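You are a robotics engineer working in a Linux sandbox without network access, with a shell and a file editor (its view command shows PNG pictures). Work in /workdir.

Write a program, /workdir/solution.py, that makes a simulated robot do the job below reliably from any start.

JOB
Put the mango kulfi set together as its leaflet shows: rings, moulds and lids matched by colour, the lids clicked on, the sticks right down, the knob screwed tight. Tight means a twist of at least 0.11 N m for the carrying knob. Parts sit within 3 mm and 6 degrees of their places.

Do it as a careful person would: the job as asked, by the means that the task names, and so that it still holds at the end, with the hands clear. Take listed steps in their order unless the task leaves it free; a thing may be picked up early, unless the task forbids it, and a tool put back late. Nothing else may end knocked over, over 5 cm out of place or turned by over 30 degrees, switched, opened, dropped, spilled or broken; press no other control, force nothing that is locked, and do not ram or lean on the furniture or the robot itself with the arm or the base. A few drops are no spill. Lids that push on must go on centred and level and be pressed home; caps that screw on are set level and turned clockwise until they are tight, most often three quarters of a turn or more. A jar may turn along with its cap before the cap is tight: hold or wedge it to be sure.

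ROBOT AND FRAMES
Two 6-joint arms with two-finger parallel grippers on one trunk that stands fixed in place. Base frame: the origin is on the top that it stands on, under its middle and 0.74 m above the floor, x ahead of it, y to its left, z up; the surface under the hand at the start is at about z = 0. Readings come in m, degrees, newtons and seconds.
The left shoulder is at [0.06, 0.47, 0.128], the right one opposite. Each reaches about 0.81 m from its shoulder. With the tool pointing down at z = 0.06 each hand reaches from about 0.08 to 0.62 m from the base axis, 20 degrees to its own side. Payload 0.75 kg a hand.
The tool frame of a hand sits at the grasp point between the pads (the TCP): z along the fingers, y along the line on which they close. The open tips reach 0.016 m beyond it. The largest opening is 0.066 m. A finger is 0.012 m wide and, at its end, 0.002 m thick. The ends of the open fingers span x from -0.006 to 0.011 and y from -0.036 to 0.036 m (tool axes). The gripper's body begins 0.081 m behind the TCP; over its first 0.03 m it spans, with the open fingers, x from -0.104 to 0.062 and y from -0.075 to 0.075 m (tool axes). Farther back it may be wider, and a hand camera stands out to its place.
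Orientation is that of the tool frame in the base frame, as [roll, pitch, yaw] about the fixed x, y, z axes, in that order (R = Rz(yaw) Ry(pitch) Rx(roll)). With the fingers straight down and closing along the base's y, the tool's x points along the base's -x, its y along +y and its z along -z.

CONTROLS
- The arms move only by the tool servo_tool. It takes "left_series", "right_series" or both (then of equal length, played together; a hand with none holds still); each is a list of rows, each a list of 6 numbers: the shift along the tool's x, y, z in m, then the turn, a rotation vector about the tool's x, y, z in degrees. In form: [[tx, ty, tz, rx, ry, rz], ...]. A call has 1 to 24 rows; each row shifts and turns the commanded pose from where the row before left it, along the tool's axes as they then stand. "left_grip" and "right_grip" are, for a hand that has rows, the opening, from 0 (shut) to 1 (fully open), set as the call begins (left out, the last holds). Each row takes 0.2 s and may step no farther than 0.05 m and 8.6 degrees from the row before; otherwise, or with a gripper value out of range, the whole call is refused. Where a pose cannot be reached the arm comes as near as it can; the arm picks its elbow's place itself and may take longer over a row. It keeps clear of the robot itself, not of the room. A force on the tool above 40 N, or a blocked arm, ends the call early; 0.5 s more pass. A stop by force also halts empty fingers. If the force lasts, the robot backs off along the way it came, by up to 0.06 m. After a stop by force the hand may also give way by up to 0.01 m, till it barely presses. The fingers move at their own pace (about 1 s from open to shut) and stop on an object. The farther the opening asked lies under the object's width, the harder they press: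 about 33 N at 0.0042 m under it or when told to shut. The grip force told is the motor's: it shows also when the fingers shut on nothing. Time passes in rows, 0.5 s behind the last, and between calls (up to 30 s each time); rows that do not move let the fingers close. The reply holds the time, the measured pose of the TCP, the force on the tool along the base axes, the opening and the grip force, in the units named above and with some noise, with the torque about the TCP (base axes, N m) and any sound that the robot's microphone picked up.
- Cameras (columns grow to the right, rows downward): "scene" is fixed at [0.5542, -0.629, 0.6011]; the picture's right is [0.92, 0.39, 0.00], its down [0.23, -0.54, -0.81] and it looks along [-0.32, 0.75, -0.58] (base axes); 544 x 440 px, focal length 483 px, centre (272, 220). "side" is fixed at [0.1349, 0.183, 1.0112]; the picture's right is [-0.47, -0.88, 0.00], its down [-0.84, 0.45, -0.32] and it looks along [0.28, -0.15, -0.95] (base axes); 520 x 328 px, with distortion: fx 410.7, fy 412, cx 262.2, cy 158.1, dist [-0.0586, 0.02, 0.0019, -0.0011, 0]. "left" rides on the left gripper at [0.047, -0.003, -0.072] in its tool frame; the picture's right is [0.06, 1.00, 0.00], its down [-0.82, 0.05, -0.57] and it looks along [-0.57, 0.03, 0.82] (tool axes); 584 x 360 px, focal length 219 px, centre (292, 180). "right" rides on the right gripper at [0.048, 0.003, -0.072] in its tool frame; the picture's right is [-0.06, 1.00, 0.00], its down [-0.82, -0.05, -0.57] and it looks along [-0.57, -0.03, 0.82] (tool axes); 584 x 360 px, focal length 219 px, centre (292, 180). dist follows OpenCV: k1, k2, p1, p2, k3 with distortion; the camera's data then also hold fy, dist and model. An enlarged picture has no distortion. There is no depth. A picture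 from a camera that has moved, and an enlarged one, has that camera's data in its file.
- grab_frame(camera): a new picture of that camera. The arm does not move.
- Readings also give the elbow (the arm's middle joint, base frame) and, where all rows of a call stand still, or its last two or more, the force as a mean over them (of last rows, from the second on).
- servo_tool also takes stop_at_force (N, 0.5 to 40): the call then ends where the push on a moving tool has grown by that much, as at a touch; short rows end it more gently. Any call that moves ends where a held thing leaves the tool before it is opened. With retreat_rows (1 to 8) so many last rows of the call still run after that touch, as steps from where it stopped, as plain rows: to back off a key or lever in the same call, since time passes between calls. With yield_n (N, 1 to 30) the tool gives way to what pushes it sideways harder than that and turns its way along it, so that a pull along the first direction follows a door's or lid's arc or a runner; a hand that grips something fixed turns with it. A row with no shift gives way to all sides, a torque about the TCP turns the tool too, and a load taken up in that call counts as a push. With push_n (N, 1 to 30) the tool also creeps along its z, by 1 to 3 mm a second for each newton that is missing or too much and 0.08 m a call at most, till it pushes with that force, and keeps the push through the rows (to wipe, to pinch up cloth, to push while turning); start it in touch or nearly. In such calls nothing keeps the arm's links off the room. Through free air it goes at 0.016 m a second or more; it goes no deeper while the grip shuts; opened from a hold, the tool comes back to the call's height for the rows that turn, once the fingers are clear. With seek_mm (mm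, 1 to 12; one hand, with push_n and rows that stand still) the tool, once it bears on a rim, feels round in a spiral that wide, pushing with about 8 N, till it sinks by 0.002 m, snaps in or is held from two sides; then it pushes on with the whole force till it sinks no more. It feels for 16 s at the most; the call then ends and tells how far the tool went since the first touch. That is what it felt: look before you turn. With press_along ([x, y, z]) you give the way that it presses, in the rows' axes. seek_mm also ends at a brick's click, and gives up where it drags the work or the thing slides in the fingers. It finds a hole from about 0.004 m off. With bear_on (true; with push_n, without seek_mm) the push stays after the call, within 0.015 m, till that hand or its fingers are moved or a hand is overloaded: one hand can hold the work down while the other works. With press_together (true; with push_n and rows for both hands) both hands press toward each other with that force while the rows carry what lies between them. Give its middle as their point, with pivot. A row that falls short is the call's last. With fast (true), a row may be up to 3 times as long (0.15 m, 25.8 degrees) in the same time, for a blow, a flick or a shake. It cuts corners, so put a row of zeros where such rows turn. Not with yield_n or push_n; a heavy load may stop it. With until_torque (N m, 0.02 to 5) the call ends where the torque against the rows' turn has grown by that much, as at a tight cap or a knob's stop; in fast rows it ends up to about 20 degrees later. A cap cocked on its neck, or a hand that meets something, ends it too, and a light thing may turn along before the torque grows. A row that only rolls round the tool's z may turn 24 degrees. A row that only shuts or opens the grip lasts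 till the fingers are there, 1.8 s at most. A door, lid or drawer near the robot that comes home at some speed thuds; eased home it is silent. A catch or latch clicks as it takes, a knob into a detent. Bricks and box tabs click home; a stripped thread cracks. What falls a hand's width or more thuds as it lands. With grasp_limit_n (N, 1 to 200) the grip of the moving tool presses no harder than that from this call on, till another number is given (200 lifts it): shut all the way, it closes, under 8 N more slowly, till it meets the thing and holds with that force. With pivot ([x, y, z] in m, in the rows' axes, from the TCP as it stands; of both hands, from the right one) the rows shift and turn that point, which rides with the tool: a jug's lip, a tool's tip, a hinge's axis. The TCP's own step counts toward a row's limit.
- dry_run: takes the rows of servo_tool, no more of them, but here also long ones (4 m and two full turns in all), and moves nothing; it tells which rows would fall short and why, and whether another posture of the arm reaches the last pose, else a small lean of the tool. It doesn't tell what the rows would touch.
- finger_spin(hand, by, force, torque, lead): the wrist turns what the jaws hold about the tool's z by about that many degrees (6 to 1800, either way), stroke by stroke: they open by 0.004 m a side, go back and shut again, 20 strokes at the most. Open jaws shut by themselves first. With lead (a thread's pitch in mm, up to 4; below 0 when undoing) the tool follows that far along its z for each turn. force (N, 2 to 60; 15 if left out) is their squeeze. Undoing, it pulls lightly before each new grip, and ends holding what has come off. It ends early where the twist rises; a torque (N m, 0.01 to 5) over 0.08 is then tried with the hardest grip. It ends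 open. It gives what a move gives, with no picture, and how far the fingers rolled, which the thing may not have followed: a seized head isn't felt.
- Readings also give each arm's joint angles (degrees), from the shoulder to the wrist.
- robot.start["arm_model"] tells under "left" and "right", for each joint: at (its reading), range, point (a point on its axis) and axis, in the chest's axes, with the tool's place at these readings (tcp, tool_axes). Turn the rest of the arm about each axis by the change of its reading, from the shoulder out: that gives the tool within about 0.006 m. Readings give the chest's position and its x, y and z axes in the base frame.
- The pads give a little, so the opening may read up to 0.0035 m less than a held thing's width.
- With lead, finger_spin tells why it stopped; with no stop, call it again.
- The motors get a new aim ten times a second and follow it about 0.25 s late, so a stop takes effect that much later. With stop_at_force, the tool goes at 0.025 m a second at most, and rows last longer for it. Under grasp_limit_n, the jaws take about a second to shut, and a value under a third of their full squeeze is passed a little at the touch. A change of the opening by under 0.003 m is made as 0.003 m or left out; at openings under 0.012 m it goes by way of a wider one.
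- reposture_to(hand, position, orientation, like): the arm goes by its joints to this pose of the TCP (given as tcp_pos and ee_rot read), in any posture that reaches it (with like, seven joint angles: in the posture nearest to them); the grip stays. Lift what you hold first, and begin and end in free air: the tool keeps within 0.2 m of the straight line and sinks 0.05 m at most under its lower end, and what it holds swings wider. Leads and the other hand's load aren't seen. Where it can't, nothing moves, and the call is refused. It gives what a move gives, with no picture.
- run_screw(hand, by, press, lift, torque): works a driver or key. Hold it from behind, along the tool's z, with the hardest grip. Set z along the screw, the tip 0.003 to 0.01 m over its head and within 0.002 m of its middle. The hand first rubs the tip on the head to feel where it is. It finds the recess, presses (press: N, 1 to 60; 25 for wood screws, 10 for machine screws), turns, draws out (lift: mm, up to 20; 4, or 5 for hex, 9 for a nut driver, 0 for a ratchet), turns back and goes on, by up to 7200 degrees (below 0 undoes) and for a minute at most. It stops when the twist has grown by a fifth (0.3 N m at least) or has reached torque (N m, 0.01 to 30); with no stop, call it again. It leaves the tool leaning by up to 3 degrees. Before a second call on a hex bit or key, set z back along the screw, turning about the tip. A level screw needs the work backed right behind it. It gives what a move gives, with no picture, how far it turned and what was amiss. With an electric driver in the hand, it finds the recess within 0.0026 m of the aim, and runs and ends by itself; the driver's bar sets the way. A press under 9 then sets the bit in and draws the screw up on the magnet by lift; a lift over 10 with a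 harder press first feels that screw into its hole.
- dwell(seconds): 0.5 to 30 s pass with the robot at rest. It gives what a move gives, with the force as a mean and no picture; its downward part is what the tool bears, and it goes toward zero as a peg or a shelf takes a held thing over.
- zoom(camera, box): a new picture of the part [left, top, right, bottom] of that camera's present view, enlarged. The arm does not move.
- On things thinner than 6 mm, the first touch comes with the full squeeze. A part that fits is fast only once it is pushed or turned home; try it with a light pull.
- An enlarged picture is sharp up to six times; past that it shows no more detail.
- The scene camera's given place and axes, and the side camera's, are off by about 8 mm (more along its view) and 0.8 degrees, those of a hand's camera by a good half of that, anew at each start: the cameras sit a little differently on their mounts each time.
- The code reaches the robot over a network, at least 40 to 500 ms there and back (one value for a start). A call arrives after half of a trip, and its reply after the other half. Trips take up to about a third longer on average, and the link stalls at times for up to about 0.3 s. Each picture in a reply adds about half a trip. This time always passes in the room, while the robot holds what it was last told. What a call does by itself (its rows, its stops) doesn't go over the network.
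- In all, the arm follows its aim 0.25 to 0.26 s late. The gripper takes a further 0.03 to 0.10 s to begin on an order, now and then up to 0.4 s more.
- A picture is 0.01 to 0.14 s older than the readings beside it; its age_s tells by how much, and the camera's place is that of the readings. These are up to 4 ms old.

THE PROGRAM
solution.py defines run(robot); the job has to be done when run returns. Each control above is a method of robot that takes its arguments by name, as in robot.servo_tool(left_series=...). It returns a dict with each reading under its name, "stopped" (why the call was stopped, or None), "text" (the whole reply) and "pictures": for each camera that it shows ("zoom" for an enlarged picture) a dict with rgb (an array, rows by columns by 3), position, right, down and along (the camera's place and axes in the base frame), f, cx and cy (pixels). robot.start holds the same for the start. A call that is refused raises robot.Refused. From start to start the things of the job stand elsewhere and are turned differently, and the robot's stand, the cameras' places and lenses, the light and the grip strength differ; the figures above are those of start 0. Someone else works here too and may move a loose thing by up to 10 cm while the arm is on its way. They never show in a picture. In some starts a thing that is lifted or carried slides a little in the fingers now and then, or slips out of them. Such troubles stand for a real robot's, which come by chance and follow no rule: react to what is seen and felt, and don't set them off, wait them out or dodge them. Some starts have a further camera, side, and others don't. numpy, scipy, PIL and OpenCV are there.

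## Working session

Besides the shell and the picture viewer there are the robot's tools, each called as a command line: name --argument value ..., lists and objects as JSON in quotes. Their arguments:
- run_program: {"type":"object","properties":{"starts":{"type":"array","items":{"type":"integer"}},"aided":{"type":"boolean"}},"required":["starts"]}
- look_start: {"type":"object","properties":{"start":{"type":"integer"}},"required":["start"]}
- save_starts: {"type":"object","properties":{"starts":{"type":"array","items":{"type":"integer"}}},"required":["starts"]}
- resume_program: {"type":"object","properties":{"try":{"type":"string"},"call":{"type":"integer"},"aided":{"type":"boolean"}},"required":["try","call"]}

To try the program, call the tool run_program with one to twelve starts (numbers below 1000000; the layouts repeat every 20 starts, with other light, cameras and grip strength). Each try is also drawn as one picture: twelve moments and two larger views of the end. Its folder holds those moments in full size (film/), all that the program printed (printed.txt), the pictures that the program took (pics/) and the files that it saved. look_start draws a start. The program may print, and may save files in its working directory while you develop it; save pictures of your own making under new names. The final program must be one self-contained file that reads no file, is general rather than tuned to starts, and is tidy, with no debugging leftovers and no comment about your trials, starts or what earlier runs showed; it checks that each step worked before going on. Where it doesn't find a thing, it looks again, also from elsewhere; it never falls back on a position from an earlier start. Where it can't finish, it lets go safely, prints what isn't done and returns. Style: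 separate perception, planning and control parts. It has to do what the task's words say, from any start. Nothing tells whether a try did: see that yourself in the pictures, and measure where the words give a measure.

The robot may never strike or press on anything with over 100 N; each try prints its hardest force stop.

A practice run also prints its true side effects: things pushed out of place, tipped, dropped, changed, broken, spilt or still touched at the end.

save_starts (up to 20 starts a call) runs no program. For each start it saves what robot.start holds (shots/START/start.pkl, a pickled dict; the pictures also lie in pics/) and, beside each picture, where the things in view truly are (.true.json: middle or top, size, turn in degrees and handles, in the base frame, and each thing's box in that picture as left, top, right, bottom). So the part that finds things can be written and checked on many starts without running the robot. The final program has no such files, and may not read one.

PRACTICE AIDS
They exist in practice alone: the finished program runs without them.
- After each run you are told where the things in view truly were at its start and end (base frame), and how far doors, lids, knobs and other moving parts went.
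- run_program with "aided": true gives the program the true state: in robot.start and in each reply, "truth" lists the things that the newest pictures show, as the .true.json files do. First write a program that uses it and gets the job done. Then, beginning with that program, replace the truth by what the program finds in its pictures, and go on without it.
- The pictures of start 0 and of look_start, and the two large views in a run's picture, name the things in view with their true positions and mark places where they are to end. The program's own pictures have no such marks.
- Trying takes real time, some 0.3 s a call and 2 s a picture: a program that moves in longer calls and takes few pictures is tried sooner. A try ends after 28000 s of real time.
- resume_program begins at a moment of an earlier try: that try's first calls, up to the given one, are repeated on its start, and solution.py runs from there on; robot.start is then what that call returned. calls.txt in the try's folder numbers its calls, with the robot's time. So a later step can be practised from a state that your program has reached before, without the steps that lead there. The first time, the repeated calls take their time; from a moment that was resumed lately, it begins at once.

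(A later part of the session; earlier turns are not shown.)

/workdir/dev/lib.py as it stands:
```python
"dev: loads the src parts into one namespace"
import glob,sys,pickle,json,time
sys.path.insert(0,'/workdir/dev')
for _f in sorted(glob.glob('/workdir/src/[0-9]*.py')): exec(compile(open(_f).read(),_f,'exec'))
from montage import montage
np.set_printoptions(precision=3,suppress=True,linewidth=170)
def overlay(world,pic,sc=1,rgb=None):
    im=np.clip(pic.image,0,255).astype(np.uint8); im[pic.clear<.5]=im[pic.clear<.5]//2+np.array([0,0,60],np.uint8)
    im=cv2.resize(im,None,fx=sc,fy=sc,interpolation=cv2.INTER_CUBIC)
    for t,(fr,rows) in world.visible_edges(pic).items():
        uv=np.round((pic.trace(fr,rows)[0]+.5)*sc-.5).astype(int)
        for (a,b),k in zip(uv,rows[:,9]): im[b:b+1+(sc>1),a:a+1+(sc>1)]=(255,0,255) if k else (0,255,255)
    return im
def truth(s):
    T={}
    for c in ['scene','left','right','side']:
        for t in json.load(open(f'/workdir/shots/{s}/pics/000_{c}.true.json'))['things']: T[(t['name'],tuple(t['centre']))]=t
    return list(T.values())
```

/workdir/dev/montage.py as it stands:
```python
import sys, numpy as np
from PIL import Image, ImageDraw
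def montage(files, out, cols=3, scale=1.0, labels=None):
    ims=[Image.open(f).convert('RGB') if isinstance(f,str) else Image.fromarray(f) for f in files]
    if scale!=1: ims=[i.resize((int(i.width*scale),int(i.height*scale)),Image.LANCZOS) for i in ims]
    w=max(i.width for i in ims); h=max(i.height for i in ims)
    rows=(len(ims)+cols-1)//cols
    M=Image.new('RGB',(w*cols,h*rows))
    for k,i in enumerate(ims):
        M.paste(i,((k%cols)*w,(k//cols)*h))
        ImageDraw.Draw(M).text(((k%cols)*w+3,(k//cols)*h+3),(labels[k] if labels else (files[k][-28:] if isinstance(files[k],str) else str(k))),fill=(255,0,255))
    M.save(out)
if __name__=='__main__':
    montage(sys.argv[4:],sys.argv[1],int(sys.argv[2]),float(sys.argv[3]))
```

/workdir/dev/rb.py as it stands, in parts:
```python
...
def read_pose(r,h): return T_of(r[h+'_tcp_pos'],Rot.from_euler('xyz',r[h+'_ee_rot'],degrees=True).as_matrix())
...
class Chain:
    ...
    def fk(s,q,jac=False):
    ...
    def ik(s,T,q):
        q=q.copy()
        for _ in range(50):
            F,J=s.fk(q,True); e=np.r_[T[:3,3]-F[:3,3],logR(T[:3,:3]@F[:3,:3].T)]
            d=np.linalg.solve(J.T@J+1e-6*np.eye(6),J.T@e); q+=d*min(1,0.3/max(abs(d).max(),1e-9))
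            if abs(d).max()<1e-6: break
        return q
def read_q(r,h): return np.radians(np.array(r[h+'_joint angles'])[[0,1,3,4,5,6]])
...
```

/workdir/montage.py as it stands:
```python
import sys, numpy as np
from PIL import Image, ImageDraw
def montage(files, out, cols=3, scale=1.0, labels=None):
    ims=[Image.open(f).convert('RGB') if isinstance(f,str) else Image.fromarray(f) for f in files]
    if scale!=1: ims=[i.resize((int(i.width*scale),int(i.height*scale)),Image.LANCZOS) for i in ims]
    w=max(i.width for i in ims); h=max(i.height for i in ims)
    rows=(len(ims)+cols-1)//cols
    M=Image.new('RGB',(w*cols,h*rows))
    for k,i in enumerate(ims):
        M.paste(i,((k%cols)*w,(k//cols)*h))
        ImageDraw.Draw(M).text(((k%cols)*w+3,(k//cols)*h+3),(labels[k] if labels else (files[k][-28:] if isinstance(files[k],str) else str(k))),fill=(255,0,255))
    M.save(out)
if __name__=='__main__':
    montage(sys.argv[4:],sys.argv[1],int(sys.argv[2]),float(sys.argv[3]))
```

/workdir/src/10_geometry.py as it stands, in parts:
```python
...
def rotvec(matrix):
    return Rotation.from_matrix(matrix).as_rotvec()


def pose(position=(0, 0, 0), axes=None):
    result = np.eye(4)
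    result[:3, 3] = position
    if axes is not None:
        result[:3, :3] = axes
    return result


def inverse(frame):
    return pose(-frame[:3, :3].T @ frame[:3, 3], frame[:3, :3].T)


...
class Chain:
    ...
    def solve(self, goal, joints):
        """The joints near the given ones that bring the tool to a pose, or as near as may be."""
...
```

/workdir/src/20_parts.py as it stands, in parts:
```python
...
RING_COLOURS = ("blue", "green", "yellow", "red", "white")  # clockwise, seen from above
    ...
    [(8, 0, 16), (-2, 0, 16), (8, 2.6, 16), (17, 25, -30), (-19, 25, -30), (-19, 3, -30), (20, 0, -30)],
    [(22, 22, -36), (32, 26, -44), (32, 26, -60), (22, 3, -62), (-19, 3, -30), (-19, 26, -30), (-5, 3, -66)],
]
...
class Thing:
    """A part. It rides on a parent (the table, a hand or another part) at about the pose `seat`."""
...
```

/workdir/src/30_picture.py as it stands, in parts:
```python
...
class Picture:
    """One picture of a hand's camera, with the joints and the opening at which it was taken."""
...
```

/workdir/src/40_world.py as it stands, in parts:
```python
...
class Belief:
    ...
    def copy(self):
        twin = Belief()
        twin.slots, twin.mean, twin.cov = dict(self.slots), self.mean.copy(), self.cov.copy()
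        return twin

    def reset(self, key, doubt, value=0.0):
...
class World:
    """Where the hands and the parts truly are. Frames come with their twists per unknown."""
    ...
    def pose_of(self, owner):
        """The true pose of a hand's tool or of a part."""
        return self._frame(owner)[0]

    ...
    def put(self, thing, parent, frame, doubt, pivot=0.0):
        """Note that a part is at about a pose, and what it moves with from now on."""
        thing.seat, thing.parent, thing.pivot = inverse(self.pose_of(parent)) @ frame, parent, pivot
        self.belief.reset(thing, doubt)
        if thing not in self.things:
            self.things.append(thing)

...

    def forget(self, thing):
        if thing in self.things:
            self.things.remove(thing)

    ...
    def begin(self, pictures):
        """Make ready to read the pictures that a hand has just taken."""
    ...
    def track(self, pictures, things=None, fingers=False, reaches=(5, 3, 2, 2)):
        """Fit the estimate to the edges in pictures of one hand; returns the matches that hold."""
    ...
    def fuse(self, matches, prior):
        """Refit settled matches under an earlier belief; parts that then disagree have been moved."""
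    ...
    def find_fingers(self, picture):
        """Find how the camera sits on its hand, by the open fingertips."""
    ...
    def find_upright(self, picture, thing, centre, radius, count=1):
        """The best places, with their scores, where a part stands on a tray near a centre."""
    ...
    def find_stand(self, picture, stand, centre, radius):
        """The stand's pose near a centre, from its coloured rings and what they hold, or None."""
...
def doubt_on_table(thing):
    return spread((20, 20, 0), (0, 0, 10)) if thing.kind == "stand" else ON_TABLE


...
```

```bash
cd /workdir; head -70 runs/006_start0/printed.txt
```

```text
lag [-0.11 -0.38  0.36  0.34 -0.07 -0.26]
dwell lag [-0.1  -0.37  0.32  0.34 -0.04 -0.25] [1.4, -3.1, 1.0]
dwell lag [-0.09 -0.33  0.21  0.34  0.03 -0.25] [1.1, -2.6, 0.3]
dwell lag [-0.08 -0.24  0.08  0.34  0.08 -0.23] [0.9, -0.4, -0.7]
0.3 q [ 0.47  0.07 -0.03 -0.01  0.17  0.37] lag [-0.25 -0.01  0.4   0.65  0.21 -0.3 ] [0.5, -1.2, -0.6] 20.4
0.3 q [0.51 0.05 0.05 0.39 0.84 0.53] lag [ 0.01  0.31  0.63  0.54 -0.16 -0.17] [0.5, 0.4, 1.1] 21.2
0.3 q [1.1  0.39 0.39 0.45 0.99 1.02] lag [-0.27  0.27  0.59  0.79 -0.01 -0.35] [0.8, -0.3, 1.6] 21.9
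0.3 q [1.21 0.43 1.16 0.82 0.89 1.5 ] lag [-0.09  0.53  0.11  0.72  0.38 -0.53] [-0.8, -0.3, 1.5] 22.7
0.3 q [1.44 0.91 1.34 1.29 1.05 1.55] lag [-0.01  0.35  0.23  0.55  0.53 -0.28] [1.0, -0.2, 1.5] 23.5
0.3 q [1.85 1.25 1.57 1.53 1.66 1.88] lag [-0.13  0.31  0.31  0.61  0.21 -0.31] [-0.3, 0.4, 0.9] 24.4
-0.3 q [1.65 1.26 1.66 1.67 1.62 1.72] lag [-0.23 -0.01 -0.08  0.17 -0.04 -0.45] [-0.4, 1.0, 0.3] 25.1
-0.3 q [1.45 1.29 1.51 1.42 1.61 1.62] lag [-0.32 -0.33 -0.24  0.12 -0.33 -0.65] [-1.2, 2.7, -1.4] 25.9
-0.3 q [1.16 1.29 1.31 1.15 1.14 1.15] lag [-0.34 -0.64 -0.34  0.09 -0.17 -0.48] [0.3, 0.5, -1.5] 26.6
-0.3 q [0.88 1.3  0.79 0.67 1.17 1.14] lag [-0.35 -0.94 -0.11  0.27 -0.49 -0.78] [0.1, -0.4, -1.4] 27.4
-0.3 q [0.65 0.95 0.83 0.21 0.45 0.61] lag [-0.42 -0.89 -0.46  0.43 -0.07 -0.55] [0.4, -2.5, -1.5] 28.1
-0.3 q [ 0.34  0.72  0.61 -0.09  0.14  0.43] lag [-0.42 -0.96 -0.54  0.43 -0.07 -0.66] [0.6, -2.6, -1.5] 28.9
-0.3 q [-0.07  0.32  0.69 -0.31 -0.41  0.21] lag [-0.3  -0.86 -0.91  0.35  0.19 -0.74] [-0.4, -1.7, -2.9] 29.7
-0.3 q [-0.41  0.2   0.17 -0.51 -0.57 -0.45] lag [-0.27 -1.05 -0.7   0.25  0.05 -0.38] [0.2, 0.5, -2.7] 30.4
-0.3 q [-0.75 -0.12 -0.11 -0.77 -0.73 -0.69] lag [-0.23 -1.02 -0.71  0.2  -0.1  -0.44] [0.5, -1.2, -1.2] 31.2
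0.3 q [-0.38 -0.15 -0.25 -0.94 -0.51 -0.26] lag [-0.3  -0.69 -0.27  0.68 -0.01 -0.57] [0.2, -1.9, -2.4] 32.1
0.3 q [-0.42 -0.2  -0.15 -0.35 -0.39 -0.37] lag [ 0.04 -0.34 -0.07  0.39  0.17 -0.16] [0.3, -2.2, -1.0] 32.9
0.3 q [-0.15 -0.28  0.1  -0.07 -0.22 -0.22] lag [ 0.07  0.04 -0.03  0.41  0.3  -0.01] [-0.6, -1.1, 0.2] 33.6
0.04 [0.1908, 0.0287, 0.0457] lag [-0.02  0.57  0.24  0.21 -0.24 -0.21] [0.2, -1.1, 2.6] [0.13, 0.05, 0.04]
0.037 [0.1906, 0.0294, 0.0428] lag [-0.01  0.71  0.04  0.19 -0.17 -0.1 ] [-0.2, -0.2, 2.2] [0.12, 0.09, 0.02]
0.034 [0.1908, 0.029, 0.0402] lag [-0.01  0.73  0.08  0.22 -0.14 -0.12] [0.5, -1.0, 1.4] [0.13, 0.08, 0.03]
0.031 [0.1907, 0.0288, 0.0364] lag [-0.02  0.59  0.15  0.19 -0.16 -0.11] [1.0, -0.1, 1.1] [0.12, 0.05, 0.0]
0.028 [0.1907, 0.0286, 0.0332] lag [-0.03  0.54  0.18  0.2  -0.15 -0.13] [0.7, -0.7, 2.5] [0.11, 0.05, -0.02]
0.025 [0.1907, 0.0291, 0.0295] lag [-0.01  0.56 -0.    0.2   0.02 -0.12] [0.4, -1.0, 1.9] [0.1, 0.07, 0.03]
0.022 [0.191, 0.029, 0.0273] lag [ 0.02  0.61  0.08  0.19 -0.12 -0.07] [0.4, -0.1, 2.9] [0.13, 0.08, 0.03]
0.019 [0.191, 0.0286, 0.0237] lag [-0.02  0.44  0.26  0.29 -0.25 -0.19] [-0.4, 0.5, 2.3] [0.1, 0.06, 0.05]
0.016 [0.1912, 0.028, 0.021] lag [ 0.03  0.39  0.41  0.15 -0.32 -0.04] [0.0, -0.5, 1.8] [0.13, 0.04, 0.04]
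0.013 [0.1913, 0.0277, 0.0181] lag [ 0.02  0.4   0.4   0.19 -0.23 -0.08] [0.4, -0.9, 1.8] [0.16, 0.03, 0.07]
0.01 [0.1912, 0.0281, 0.0154] lag [ 0.02  0.5   0.3   0.19 -0.22 -0.08] [1.0, -1.3, 1.1] [0.16, 0.09, 0.0]
0.007 [0.1913, 0.0282, 0.0153] lag [ 0.03  0.82  0.42  0.16 -0.66 -0.02] [-0.9, 3.7, 12.0] [0.29, 0.15, 0.02]
0.004 [0.1913, 0.0282, 0.0152] lag [ 0.03  1.14  0.55  0.13 -1.11  0.02] [-3.2, 10.2, 20.1] [0.43, 0.21, 0.01]
0.001 [0.1913, 0.0282, 0.0152] lag [ 0.02  1.51  0.59  0.15 -1.43  0.01] [-4.1, 14.0, 25.5] [0.54, 0.25, 0.04]
-0.002 [0.1913, 0.0283, 0.0152] lag [ 0.02  1.9   0.6   0.14 -1.73  0.14] [-5.0, 17.7, 31.4] [0.66, 0.29, 0.01]
STOPPED stopped in row 3 (left hand): the force on the tool passed its limit at 44 N (the readings are from after the stop); the commanded pose is now the measured one
-0.005 [0.1917, 0.0286, 0.0154] lag [ 0.01  2.36  0.53  0.36 -1.96 -0.11] [0.7, 1.5, 0.2] [-0.12, 0.03, -0.02]
clock: 53.3
left_tcp_pos: [0.1917, 0.0286, 0.0154]
left_ee_rot: [179.9, 11.0, 120.0]
left_contact_force: [0.7, 1.5, 0.2]
left_mean force: [-6.37, 18.04, 34.96]
left_ft_torque: [-0.12, 0.03, -0.02]
left_opening: 0.0
left_grasp_force: 0.1
left_joint angles: [74.6, 23.6, 0.0, 100.4, -4.0, 45.5, 17.1]
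left_elbow: [0.1059, 0.302, 0.3789]
right_tcp_pos: [0.2477, -0.42, 0.2512]
right_ee_rot: [179.7, 0.1, -160.4]
right_contact_force: [1.0, 0.7, -0.2]
right_mean force: [0.34, 0.34, 0.27]
right_ft_torque: [0.01, 0.02, 0.0]
right_opening: 0.0661
right_grasp_force: 0.1
right_joint angles: [14.6, -31.1, 0.0, 114.4, 0.3, 96.7, -5.1]
right_elbow: [-0.0411, -0.4959, 0.416]
left joints allow a turn about the tool's z of: [190.0, -150.0]
chest position: [-0.0001, 0.0, 0.1279]
chest axes: [[1.0, 0.0, 0.0], [0.0, 1.0, 0.0], [0.0, 0.0, 1.0]]
stops so far: 1, the hardest at 44 N
stopped in row 3 (left hand): the force on the tool passed its limit at 44 N (the readings are from after the stop); the commanded pose is now the measured one
[ 0.   3.2  8.6  0.5 -0.3  0.1]
clock: 57.2
left_tcp_pos: [0.1915, 0.0265, 0.0236]
left_ee_rot: [-179.9, 11.5, 120.0]
left_contact_force: [0.3, -0.8, 1.8]
left_ft_torque: [0.12, 0.06, 0.02]
left_opening: 0.0
```

```bash
cd /workdir; sed -n 70,95p runs/006_start0/printed.txt | grep -v "^right\|^chest"; cat > dev/t5.py <<'E'
from rb import *
L=pickle.load(open('runs/006_start0/log.pkl','rb')); ch=Chain(L['start'],'left')
X=[];Y=[]
for e in L['log']:
    r=e['reply']
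    if 'left_tcp_pos' not in r: continue
    q=ch.ik(read_pose(r,'left'),read_q(r,'left')); c=ch.ik(e['cmd']['left'],q); J=ch.fk(q,True)[1]
    F=np.r_[r.get('left_mean force',r['left_contact_force']),r['left_ft_torque']]
    print(e['name'],np.round(np.degrees(c-q),2),np.round(-J.T@F,2), np.round(np.degrees(q-read_q(r,'left')),2))
E
python3 dev/t5.py | tail -32
```

```text
left_opening: 0.0
left_grasp_force: 0.2
left_joint angles: [74.7, 22.8, 0.0, 99.8, -3.8, 46.2, 17.0]
left_elbow: [0.105, 0.305, 0.381]
left joints allow a turn about the tool's z of: [190.0, -150.0]
stops so far: 1, the hardest at 44 N
[ -2.    5.2 -14.3   1.7   0.5  -0. ] [-0.05 -1.3  -0.82 -0.04  0.37 -0.01]
clock: 63.7
left_tcp_pos: [0.1926, 0.0258, 0.0153]
left_ee_rot: [180.0, 9.9, 119.9]
left_contact_force: [-4.2, 8.9, 13.6]
left_mean force: [-2.65, 7.31, 12.24]
left_ft_torque: [0.22, 0.1, 0.01]
left_opening: 0.0
left_grasp_force: 0.1
left_joint angles: [74.4, 24.7, 0.0, 98.5, -3.2, 47.4, 16.2]
servo_tool [-0.35 -0.94 -0.11  0.27 -0.49 -0.78] [-0.   -0.69 -0.38 -0.04 -0.02 -0.  ] [-0.03  0.01 -0.    0.05  0.02  0.07]
servo_tool [-0.42 -0.89 -0.46  0.43 -0.07 -0.55] [-0.12 -0.76  0.13 -0.07  0.32 -0.01] [ 0.05 -0.05  0.05 -0.11 -0.1   0.04]
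servo_tool [-0.42 -0.96 -0.54  0.43 -0.07 -0.66] [-0.05 -0.77  0.16 -0.07  0.35 -0.02] [ 0.04  0.02 -0.08 -0.01  0.09  0.05]
servo_tool [-0.3  -0.86 -0.91  0.35  0.19 -0.74] [-0.37 -1.43 -0.61 -0.23  0.09 -0.03] [-0.07 -0.08  0.    0.07  0.03  0.03]
servo_tool [-0.27 -1.05 -0.7   0.25  0.05 -0.38] [ 0.19 -1.33 -1.07 -0.02 -0.26 -0.03] [-0.01  0.01 -0.01 -0.03 -0.02  0.07]
servo_tool [-0.23 -1.02 -0.71  0.2  -0.1  -0.44] [ 0.06 -0.65 -0.13 -0.03  0.1  -0.01] [ 0.05 -0.02  0.    0.01  0.02  0.03]
servo_tool [-0.3  -0.69 -0.27  0.68 -0.01 -0.57] [-0.17 -1.04 -0.2  -0.07  0.34 -0.  ] [ 0.02  0.06 -0.14 -0.06  0.14  0.06]
servo_tool [ 0.04 -0.34 -0.07  0.39  0.17 -0.16] [-0.19 -0.31  0.43 -0.02  0.53  0.02] [-0.02  0.   -0.04  0.03 -0.04 -0.05]
servo_tool [ 0.07  0.04 -0.03  0.41  0.3  -0.01] [-0.46  0.24  0.46 -0.11  0.33  0.05] [-0.05 -0.07  0.12  0.01 -0.07  0.  ]
servo_tool [-0.01  0.68  0.    0.21 -0.11 -0.21] [ 0.21  0.67  0.51  0.07  0.01 -0.02] [-0.06 -0.01  0.06  0.03 -0.03 -0.08]
servo_tool [-0.02  0.57  0.24  0.21 -0.24 -0.21] [ 0.16  0.78  0.63  0.03  0.04 -0.04] [-0.06  0.   -0.06  0.05 -0.01  0.04]
servo_tool [-0.01  0.71  0.04  0.19 -0.17 -0.1 ] [-0.09  0.86  0.72 -0.07  0.08 -0.02] [-0.06 -0.06  0.04  0.05  0.04 -0.04]
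servo_tool [-0.01  0.73  0.08  0.22 -0.14 -0.12] [ 0.02  0.86  0.69 -0.03  0.06 -0.03] [-0.06 -0.09  0.1  -0.01 -0.08  0.02]
servo_tool [-0.02  0.59  0.15  0.19 -0.16 -0.11] [-0.04  1.01  0.73 -0.    0.05  0.  ] [ 0.04 -0.06  0.02  0.   -0.03  0.05]
servo_tool [-0.03  0.54  0.18  0.2  -0.15 -0.13] [-0.12  0.92  0.82 -0.02  0.15  0.02] [ 0.05 -0.02  0.07 -0.03 -0.02 -0.01]
servo_tool [-0.01  0.56 -0.    0.2   0.02 -0.12] [ 0.1   0.92  0.79 -0.    0.13 -0.03] [ 0.03 -0.04  0.03  0.04 -0.06  0.03]
servo_tool [ 0.02  0.61  0.08  0.19 -0.12 -0.07] [-0.01  0.84  0.7  -0.04  0.07 -0.03] [-0.   -0.09  0.02  0.03  0.   -0.09]
servo_tool [-0.02  0.44  0.26  0.29 -0.25 -0.19] [ 0.09  0.63  0.33 -0.03 -0.07 -0.05] [ 0.05 -0.01  0.01 -0.1  -0.04  0.07]
servo_tool [ 0.03  0.39  0.41  0.15 -0.32 -0.04] [ 0.02  0.59  0.3  -0.02 -0.09 -0.03] [-0.   -0.05  0.02  0.02  0.06 -0.14]
servo_tool [ 0.02  0.4   0.4   0.19 -0.23 -0.08] [ 0.12  0.86  0.74  0.01  0.08 -0.06] [ 0.01  0.05 -0.01  0.05 -0.   -0.06]
servo_tool [ 0.02  0.5   0.3   0.19 -0.22 -0.08] [-0.17  0.69  0.56 -0.07  0.02  0.  ] [ 0.    0.06 -0.06  0.02  0.03 -0.02]
servo_tool [ 0.03  0.82  0.42  0.16 -0.66 -0.02] [-0.26  4.7   1.61 -0.09 -0.68 -0.02] [-0.01  0.06 -0.04  0.03  0.11 -0.04]
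servo_tool [ 0.03  1.14  0.55  0.13 -1.11  0.02] [-0.18  7.14  1.15 -0.07 -1.86 -0.  ] [-0.01  0.07 -0.03  0.03  0.09 -0.04]
servo_tool [ 0.02  1.51  0.59  0.15 -1.43  0.01] [-0.16  9.6   1.51 -0.08 -2.49 -0.03] [-0.    0.03 -0.04  0.08  0.05  0.01]
servo_tool [ 0.02  1.9   0.6   0.14 -1.73  0.14] [-0.05 11.73  1.68 -0.01 -3.14  0.  ] [-0.   -0.04 -0.02  0.06 -0.01 -0.08]
servo_tool [ 0.01  2.36  0.53  0.36 -1.96 -0.11] [-0.45 14.06  3.16 -0.05 -2.35  0.  ] [ 0.01  0.04 -0.13  0.01  0.06  0.01]
servo_tool [-0.08  1.03  0.24  0.45 -1.7  -0.29] [ 0.01 -1.26 -0.69  0.05  0.09  0.01] [ 0.    0.03 -0.07  0.08  0.07 -0.  ]
servo_tool [-0.06  2.59  0.79  0.28 -1.91 -0.1 ] [ 0.05  0.79  0.7  -0.    0.1  -0.02] [-0.02  0.05  0.01 -0.06  0.08  0.03]
servo_tool [-0.05 -1.3  -0.82 -0.04  0.37 -0.01] [-0.11 -1.3  -0.74 -0.02  0.07  0.01] [-0.03 -0.04 -0.02  0.07  0.1  -0.08]
servo_tool [ 0.2  -4.13 -0.84  0.13  4.88 -0.  ] [-0.2   4.56  0.45 -0.07 -1.36 -0.01] [ 0.02 -0.11  0.01 -0.1  -0.02  0.11]
dwell [ 0.2  -4.13 -0.84  0.13  4.88 -0.  ] [-0.19  5.27  0.34 -0.09 -1.66 -0.02] [ 0.02 -0.11  0.11 -0.1  -0.02  0.11]
servo_tool [ 0.17 -2.25 -0.59  0.04  1.39  0.22] [-0.09 -1.28 -0.63 -0.04  0.1   0.01] [ 0.05 -0.09  0.06 -0.01 -0.13 -0.02]
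```

```bash
cd /workdir
cat ortho.py; python3 - <<'E'
import pickle,numpy as np
st=pickle.load(open('/workdir/shots/0/start.pkl','rb'))
print(st.keys()); print(st['arm_model']['left']); print({k:v for k,v in st['pictures']['left'].items() if k!='rgb'})
E
cat runs/006_start0/calls.txt | tail -5
```

```text
import pickle, numpy as np, cv2, sys
def proj(p,P):
    d=P-p['position']; x=d@p['right']; y=d@p['down']; z=d@p['along']
    x=x/z;y=y/z
    if 'dist' in p:
        k1,k2,p1,p2,k3=p['dist']; r2=x*x+y*y; f=1+k1*r2+k2*r2**2+k3*r2**3
        x,y=x*f+2*p1*x*y+p2*(r2+2*x*x), y*f+p1*(r2+2*y*y)+2*p2*x*y
    return np.stack([p['cx']+p['f']*x,p['cy']+p.get('fy',p['f'])*y],-1)
def ortho(p,z=0,res=0.002,xr=(-0.15,0.75),yr=(-0.6,0.6)):
    xs=np.arange(xr[1],xr[0],-res); ys=np.arange(yr[1],yr[0],-res)
    X,Y=np.meshgrid(xs,ys,indexing='ij'); uv=proj(p,np.stack([X,Y,X*0+z],-1)).astype(np.float32)
    im=cv2.remap(p['rgb'],uv[...,0],uv[...,1],cv2.INTER_LINEAR)
    for x in np.arange(-0.1,0.75,0.1):
        r=int(round((xr[1]-x)/res)); im[r,::4]=(0,255,255); cv2.putText(im,f'{x:.1f}',(0,r),0,0.35,(0,255,255))
    for y in np.arange(-0.5,0.6,0.1):
        c=int(round((yr[1]-y)/res)); im[::4,c]=(0,255,255); cv2.putText(im,f'{y:.1f}',(c,10),0,0.35,(0,255,255))
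    return im
if __name__=='__main__':
    from montage import montage
    ims=[];L=[]
    for s in [0,1,5,13,15,16]:
        st=pickle.load(open(f'shots/{s}/start.pkl','rb'))
        ims.append(ortho(st['pictures']['scene' if s in(5,15) else 'side']));L.append(str(s))
    montage(ims,'view/m1.png',3,1,L)
dict_keys(['stopped', 'text', 'clock', 'left_tcp_pos', 'left_ee_rot', 'left_contact_force', 'left_ft_torque', 'left_opening', 'left_grasp_force', 'left_joint angles', 'left_elbow', 'right_tcp_pos', 'right_ee_rot', 'right_contact_force', 'right_ft_torque', 'right_opening', 'right_grasp_force', 'right_joint angles', 'right_elbow', 'chest position', 'chest axes', 'pictures', 'arm_model'])
{'at': [52.76, 20.87, 0.0, 60.33, 0.04, 99.72, 52.45], 'range': [[-175.0, 175.0], [-104.0, 70.0], [0.0, 0.0], [2.0, 178.0], [-175.0, 175.0], [-105.0, 126.0], [-175.0, 175.0]], 'point': [[0.06, 0.47, -0.048], [0.06, 0.47, 0.0], [0.06, 0.47, 0.0], [0.1584, 0.3406, 0.2591], [0.278, 0.1833, 0.2897], [0.3378, 0.1046, 0.305], [0.3367, 0.1059, 0.2003]], 'axis': [[0.0, 0.0, -1.0], [0.7961, 0.6052, 0.0], [0.0, 0.0, 0.0], [0.7961, 0.6052, 0.0], [-0.598, 0.7867, -0.1529], [0.7962, 0.6051, -0.0006], [0.0103, -0.0125, 0.9999]], 'slides': [False, False, False, False, False, False, False], 'tcp': [0.3358, 0.1071, 0.1053], 'tool_axes': [[-0.9999, 0.0047, 0.0096], [0.0048, 0.9999, 0.0124], [-0.0095, 0.0125, -0.9999]]}
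{'position': array([0.2876, 0.1028, 0.3043]), 'right': array([-0.0563,  0.9983,  0.0116]), 'down': array([0.8224, 0.0398, 0.5675]), 'along': array([ 0.5661,  0.0415, -0.8233]), 'f': 219.3, 'cx': 292.0, 'cy': 180.0, 'age_s': 0.034}
42 57.2 s servo_tool
43 58.4 s servo_tool
44 63.7 s servo_tool
45 65.3 s dwell
46 66.4 s servo_tool
```

```bash
cd /workdir; python3 montage.py view/m.png 2 1 runs/005_start0/pics/019_left.png runs/005_start0/pics/035_left.png runs/005_start0/pics/058_right.png runs/005_start0/pics/069_right.png && echo ok
```

```text
ok
```

View /workdir/view/m.png

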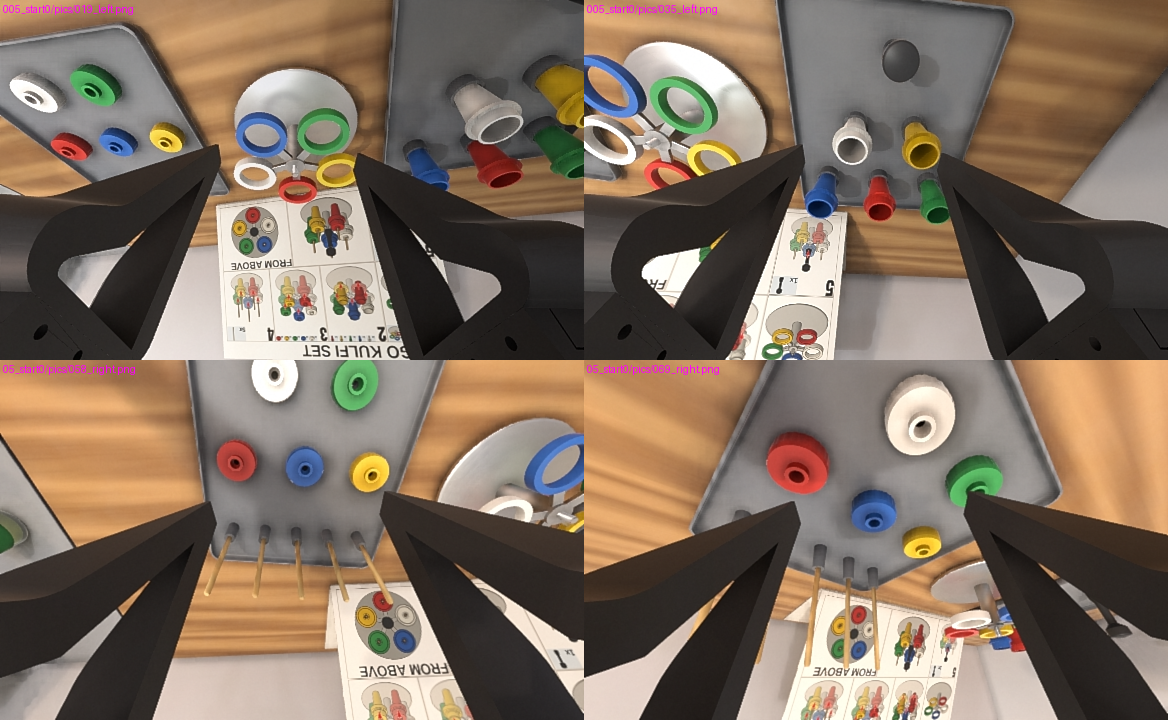

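```bash
cd /workdir; python3 - <<'E'
import re
p='src/20_parts.py'; s=open(p).read()
s=s.replace('''    [(22, 22, -36), (32, 26, -44), (32, 26, -60), (22, 3, -62), (-19, 3, -30), (-19, 26, -30), (-5, 3, -66)],''','''    [(19, 16, -26), (24, 22, -34), (33, 26, -44), (32, 26, -60), (22, 3, -62), (-19, 3, -30), (-19, 26, -30), (-5, 3, -66)],''')
open(p,'w').write(s)
p='src/40_world.py'; s=open(p).read()
s=s.replace('''    def forget(self, thing):''','''    def shift(self, thing, frame):
        """Free a part that stands on the table, and start it from another pose."""
        offset = inverse(thing.seat) @ frame
        self.belief.reset(thing, doubt_on_table(thing), np.r_[offset[:3, 3], rotvec(offset[:3, :3])])

    def forget(self, thing):''')
open(p,'w').write(s)
E
cat > src/45_sight.py <<'E'


# ======================================================================================
# Perception: reading a view
# ======================================================================================

NEARBY = 40 * MM  # how far off a part may seem while an arm's errors are not yet known
ASTRAY = 130 * MM  # how far someone may have moved a part


class Sight:
    """Keeps the world up to date from the pictures of the hands."""

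    def __init__(self, world):
        self.world = world

    def _place(self, picture, thing, radius, found):
        """Where a picture shows a part: near its last place or, if it has none, anywhere below the hand."""
        world = self.world
        if thing in world.things:
            centre = world.pose_of(thing)[:3, 3]
        else:
            centre, radius = world.pose_of(picture.hand)[:3, 3] * [1, 1, 0], 0.2
        if thing.kind == "stand":
            return world.find_stand(picture, thing, centre, radius)
        taken = [world.pose_of(other)[:3, 3] for other in world.things if other is not thing and other.parent is None
                 and (other in found or radius > NEARBY)]
        taken += [frame[:3, 3] for frame in found.values()]
        places = [frame for frame, _ in world.find_upright(picture, thing, centre, radius, 5)
                  if all(np.linalg.norm(frame[:2, 3] - spot[:2]) > 25 * MM for spot in taken)]
        if thing.kind == "stick":
            places.sort(key=lambda frame: np.linalg.norm(frame[:3, 3] - centre))
        return places[0] if places else None

    def search(self, picture, things, radius=NEARBY):
        """Look for standing parts afresh; returns those that the picture confirms."""
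        world, found = self.world, {}
        world.begin([picture])
        for thing in things:
            frame = self._place(picture, thing, radius, found)
            if frame is not None:
                found[thing] = frame
        fresh = [thing for thing in found if thing not in world.things]
        for thing in fresh:
            world.put(thing, None, found[thing], doubt_on_table(thing))
        prior = world.belief.copy()
        for thing, frame in found.items():
            world.shift(thing, frame)
        matches = world.track([picture], list(found), fingers=picture.opening > 0.06, reaches=(6, 5, 3, 2, 2))
        seen = {match.thing for match in matches} - {None}
        for thing in found.keys() - seen:
            world.belief.mean[prior.slots[thing]] = prior[thing]
            if thing in fresh:
                world.forget(thing)
        world.fuse(matches, prior)
        return seen

    def follow(self, picture, reaches=(5, 3, 2, 2)):
        """Refit all parts from where they are thought to be; returns those that the picture confirms."""
        self.world.begin([picture])
        matches = self.world.track([picture], fingers=picture.opening > 0.06, reaches=reaches)
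        return {match.thing for match in matches} - {None}
E
cat > dev/t6.py <<'E'
from lib import *
L=pickle.load(open('runs/005_start0/log.pkl','rb')); st=L['start']; w=World(st); S=Sight(w)
def setj(r):
    for h in HANDS: w.joints[h]=w.chains[h].solve(read_pose(r,h),np.array(r[h+'_joint angles'])[Chain.JOINTS]*DEG)
setj(st)
stand=Thing('stand','steel','stand'); knob=Thing('knob','black')
parts={'left':[stand,knob]+[Thing('mould',c) for c in RING_COLOURS],'right':[stand]+[Thing('lid',c) for c in RING_COLOURS]+[Thing('stick','bamboo',f's{i}') for i in range(5)]}
ims=[]
for h in HANDS:
    p=Picture(st['pictures'][h],h,w.joints[h],st[h+'_opening']); w.find_fingers(p)
n={'left':0,'right':0}
for i,e in enumerate(L['log']):
    if e['name']!='grab_frame' or e['args']['camera'] not in HANDS: continue
    h=e['args']['camera']; setj(e['last'])
    if h=='left' and i<30 and i>6 : continue
    t0=time.time(); p=Picture(e['reply']['pictures'][h],h,w.joints[h],e['last'][h+'_opening']); n[h]+=1
    seen=S.search(p,parts[h]) if n[h]<=5 else S.follow(p)
    print(i,h,f'{time.time()-t0:.1f}s',sorted(t.name for t in seen)); print('    ',np.degrees(w.belief[h,'joints']).round(1),(w.belief[h,'eye'][:3]*1000).round(1))
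    ims.append(overlay(w,p))
for t in w.things: print(t.name,w.pose_of(t)[:3,3])
montage([ims[i] for i in (2,3,4,6,11,12,13,16)],'view/m1.png',2)
E
python3 dev/t6.py
```

```text
2 left 5.6s ['blue mould', 'green mould', 'stand', 'white mould', 'yellow mould']
     [ 0.2 -0.1 -0.1 -0.7  0.5  0. ] [ 7.5  2.4 -7.6]
4 left 2.0s ['red mould', 'stand', 'yellow mould']
     [ 0.3 -0.1 -0.2 -1.   0.5 -0.3] [ 7.5  2.4 -7.4]
30 left 0.9s ['black knob', 'blue mould', 'stand', 'white mould']
     [ 0.5 -0.3 -0.  -1.1  0.4  2.1] [ 7.5  2.3 -7.4]
32 left 0.6s ['stand', 'white mould']
     [ 0.5 -0.4 -0.  -1.1  0.3  2. ] [ 7.4  2.3 -7.4]
34 left 0.6s ['white mould']
     [ 0.5 -0.4  0.  -1.   0.3  2. ] [ 7.4  2.2 -7.3]
37 left 0.1s ['stand', 'white mould']
     [ 0.5 -0.3 -0.  -1.1  0.4  2. ] [ 7.4  2.3 -7.3]
39 left 0.1s ['black knob', 'stand', 'white mould']
     [ 0.5 -0.4 -0.  -1.1  0.4  2. ] [ 7.4  2.3 -7.3]
41 left 0.1s ['black knob', 'stand', 'white mould']
     [ 0.5 -0.4  0.  -1.1  0.3  2. ] [ 7.4  2.3 -7.3]
44 left 0.1s ['black knob', 'stand', 'white mould']
     [ 0.5 -0.4  0.1 -1.1  0.3  2. ] [ 7.4  2.3 -7.3]
52 right 4.9s ['blue lid', 'green lid', 'red lid', 's0', 's1', 's2', 's3', 's4', 'stand', 'white lid', 'yellow lid']
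     [-0.7  0.  -0.1  2.4  1.  -2.6] [-5.3 -3.3 11. ]
54 right 0.8s ['blue lid', 'green lid', 'red lid', 's0', 's1', 's2', 's3', 's4', 'white lid', 'yellow lid']
     [-1.  -0.  -0.2  3.   1.2 -2.8] [-5.3 -3.3 11. ]
57 right 1.0s ['blue lid', 'green lid', 'red lid', 's0', 's2', 's4', 'white lid', 'yellow lid']
     [-1.   0.1 -0.2  3.1  1.3 -2.9] [-5.4 -3.3 11. ]
59 right 1.0s ['blue lid', 'green lid', 'red lid', 's1', 'white lid', 'yellow lid']
     [-0.9  0.  -0.1  3.1  1.4 -2.7] [-5.4 -3.3 11. ]
62 right 0.9s ['blue lid', 'green lid', 'red lid', 's0', 's1', 's2', 's4', 'stand', 'white lid', 'yellow lid']
     [-0.9  0.2 -0.3  3.   1.4 -2.6] [-5.4 -3.3 11. ]
64 right 0.2s ['blue lid', 'red lid', 's0', 's2', 's3', 's4', 'stand', 'yellow lid']
     [-0.9  0.2 -0.3  3.1  1.4 -2.6] [-5.4 -3.3 11. ]
66 right 0.2s ['s0', 's2', 's4', 'stand', 'yellow lid']
     [-0.9  0.2 -0.3  3.1  1.5 -2.5] [-5.4 -3.3 11. ]
68 right 0.2s ['blue lid', 'red lid', 's0', 's2', 's3', 's4', 'stand', 'yellow lid']
     [-0.9  0.3 -0.3  3.1  1.5 -2.5] [-5.4 -3.3 11. ]
71 right 0.2s ['green mould', 's2', 's4', 'stand', 'white mould', 'yellow lid', 'yellow mould']
     [-0.9  0.3 -0.4  3.1  1.6 -2.5] [-5.4 -3.3 11. ]
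73 right 0.2s ['stand', 'white mould', 'yellow mould']
     [-0.9  0.3 -0.4  3.1  1.6 -2.5] [-5.4 -3.3 11. ]
75 right 0.3s ['blue lid', 'blue mould', 'green lid', 'red mould', 's0', 's2', 'stand', 'white mould', 'yellow lid', 'yellow mould']
     [-0.9  0.3 -0.3  3.   1.5 -2.5] [-5.4 -3.3 11. ]
77 right 0.2s ['blue lid', 'green lid', 'green mould', 'red mould', 'stand', 'white mould', 'yellow lid', 'yellow mould']
     [-0.9  0.3 -0.3  3.   1.5 -2.5] [-5.4 -3.3 11. ]
79 right 0.2s ['black knob', 'green mould', 's4', 'stand', 'white mould', 'yellow lid', 'yellow mould']
     [-0.9  0.3 -0.3  3.   1.5 -2.5] [-5.4 -3.3 11. ]
stand [ 0.369  0.075 -0.   ]
blue mould [0.319 0.055 0.004]
green mould [0.326 0.114 0.004]
yellow mould [0.391 0.125 0.004]
white mould [0.359 0.283 0.004]
red mould [0.419 0.065 0.004]
black knob [0.268 0.322 0.004]
blue lid [ 0.326 -0.19   0.004]
green lid [ 0.247 -0.14   0.004]
yellow lid [ 0.336 -0.111  0.004]
red lid [ 0.316 -0.269  0.004]
white lid [ 0.237 -0.219  0.004]
s0 [ 0.42  -0.202  0.004]
s1 [ 0.407 -0.207  0.004]
s2 [ 0.426 -0.158  0.004]
s3 [ 0.409 -0.291  0.004]
s4 [ 0.432 -0.113  0.004]
```

```bash
cd /workdir; cat > dev/t7.py <<'E'
from lib import *
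# detection scores, true against false, on start pictures of all layouts
import collections
res=collections.defaultdict(list)
for s in range(0,20,2):
    st=pickle.load(open(f'shots/{s}/start.pkl','rb')); w=World(st); T=truth(s)
    for h in HANDS: w.joints[h]=w.chains[h].solve(read_pose(st,h),w.chains[h].zero)
    for h in HANDS:
        p=Picture(st['pictures'][h],h,w.joints[h],st[h+'_opening']); w.find_fingers(p); w.begin([p])
        things=[Thing('mould',c) for c in RING_COLOURS] if h=='left' else [Thing('lid',c) for c in RING_COLOURS]+[Thing('stick','bamboo')]
        for t in things:
            tr=[np.array(x['centre'][:2]) for x in T if t.colour in x['name'] and x['name'].endswith(t.kind)]
            for f,sc in w.find_upright(p,t,w.pose_of(h)[:3,3]*[1,1,0],0.2,7 if t.kind=='stick' else 2):
                d=min(np.linalg.norm(f[:2,3]-x) for x in tr) if tr else 9
                stand=[x for x in T if 'stand' in x['name']][0]['centre']
                if np.linalg.norm(f[:2,3]-stand[:2])<0.1: continue
                w2=World(st); w2.joints=w.joints; w2.belief=w.belief.copy(); w2.put(t,None,f,doubt_on_table(t)); m=w2.track([p],[t],reaches=(6,5,3,2,2))
                res[t.kind,t.colour=='white',d<0.03].append((round(float(sc),2),round(float(m[0].support),2) if m else 0))
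for k in sorted(res): print(k,sorted(res[k]))
E
python3 dev/t7.py
```

```text
('lid', False, np.False_) [(0.41, 0.66), (0.79, 0.92)]
('lid', False, np.True_) [(0.78, 0.85), (0.79, 0.92), (0.79, 0.95), (0.8, 0.88), (0.81, 0.9), (0.81, 0.92), (0.81, 0.92), (0.81, 0.97), (0.82, 0.92), (0.82, 0.94), (0.82, 0.96), (0.84, 0.9), (0.84, 0.9), (0.84, 0.97), (0.85, 0.95), (0.85, 0.96), (0.85, 0.98), (0.86, 0.82), (0.86, 0.85), (0.87, 0.89), (0.87, 0.89), (0.87, 0.9), (0.87, 0.91), (0.87, 0.93), (0.87, 0.99), (0.88, 0.89), (0.88, 0.93), (0.88, 0.95), (0.88, 0.99), (0.89, 0.88), (0.89, 0.9), (0.89, 0.93), (0.89, 0.95), (0.89, 0.99), (0.89, 0.99), (0.89, 0.99), (0.9, 0.9)]
('lid', True, np.False_) [(0.32, 0), (0.4, 0)]
('lid', True, np.True_) [(0.73, 0.87), (0.78, 0.98), (0.8, 0.98), (0.82, 0.87), (0.82, 0.99), (0.83, 0.91), (0.83, 0.98), (0.83, 0.99)]
('mould', False, np.False_) [(0.3, 0), (0.45, 0), (0.47, 0.51), (0.51, 0), (0.52, 0), (0.52, 0.53), (0.53, 0), (0.53, 0), (0.53, 0.51), (0.54, 0), (0.54, 0), (0.56, 0), (0.56, 0.55), (0.57, 0.85), (0.57, 1.0), (0.58, 0)]
('mould', False, np.True_) [(0.34, 0.94), (0.39, 1.0), (0.65, 0.88), (0.7, 0.82)]
('mould', True, np.True_) [(0.46, 0.96), (0.58, 0.97), (0.76, 0.91), (0.79, 0.88), (0.81, 0.79), (0.82, 0.92), (0.82, 0.94), (0.83, 0.94), (0.84, 0.95)]
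('stick', False, np.False_) [(0.3, 0.58), (0.32, 0), (0.32, 0), (0.32, 0.65), (0.33, 0), (0.33, 0.55), (0.34, 0), (0.35, 0), (0.35, 0), (0.35, 0.68), (0.36, 0.52), (0.37, 0), (0.37, 0), (0.38, 0), (0.39, 0.66)]
('stick', False, np.True_) [(0.31, 0), (0.32, 0.69), (0.34, 0.52), (0.37, 0.75), (0.38, 0.63), (0.38, 0.94), (0.39, 0.56), (0.4, 0.61), (0.42, 0.68), (0.43, 0.65), (0.45, 0.88), (0.47, 0.89), (0.48, 0.86), (0.48, 0.93), (0.48, 0.96), (0.49, 0.84), (0.49, 0.85), (0.49, 0.85), (0.49, 0.86), (0.49, 0.94), (0.5, 0.94), (0.51, 0.86), (0.51, 0.99), (0.52, 0.82), (0.52, 0.92), (0.52, 0.93), (0.53, 0.82), (0.53, 0.9), (0.53, 0.92), (0.53, 0.92), (0.53, 0.93), (0.54, 0.8), (0.54, 0.83), (0.54, 0.83), (0.54, 0.86), (0.54, 0.88), (0.54, 0.92), (0.54, 0.97), (0.55, 0.88), (0.55, 0.92), (0.56, 0.87), (0.56, 0.92), (0.58, 0.85), (0.58, 0.88), (0.58, 0.88), (0.58, 0.92), (0.58, 0.92), (0.59, 0.85), (0.59, 0.88), (0.6, 0.81), (0.61, 0.81), (0.62, 0.83)]
```

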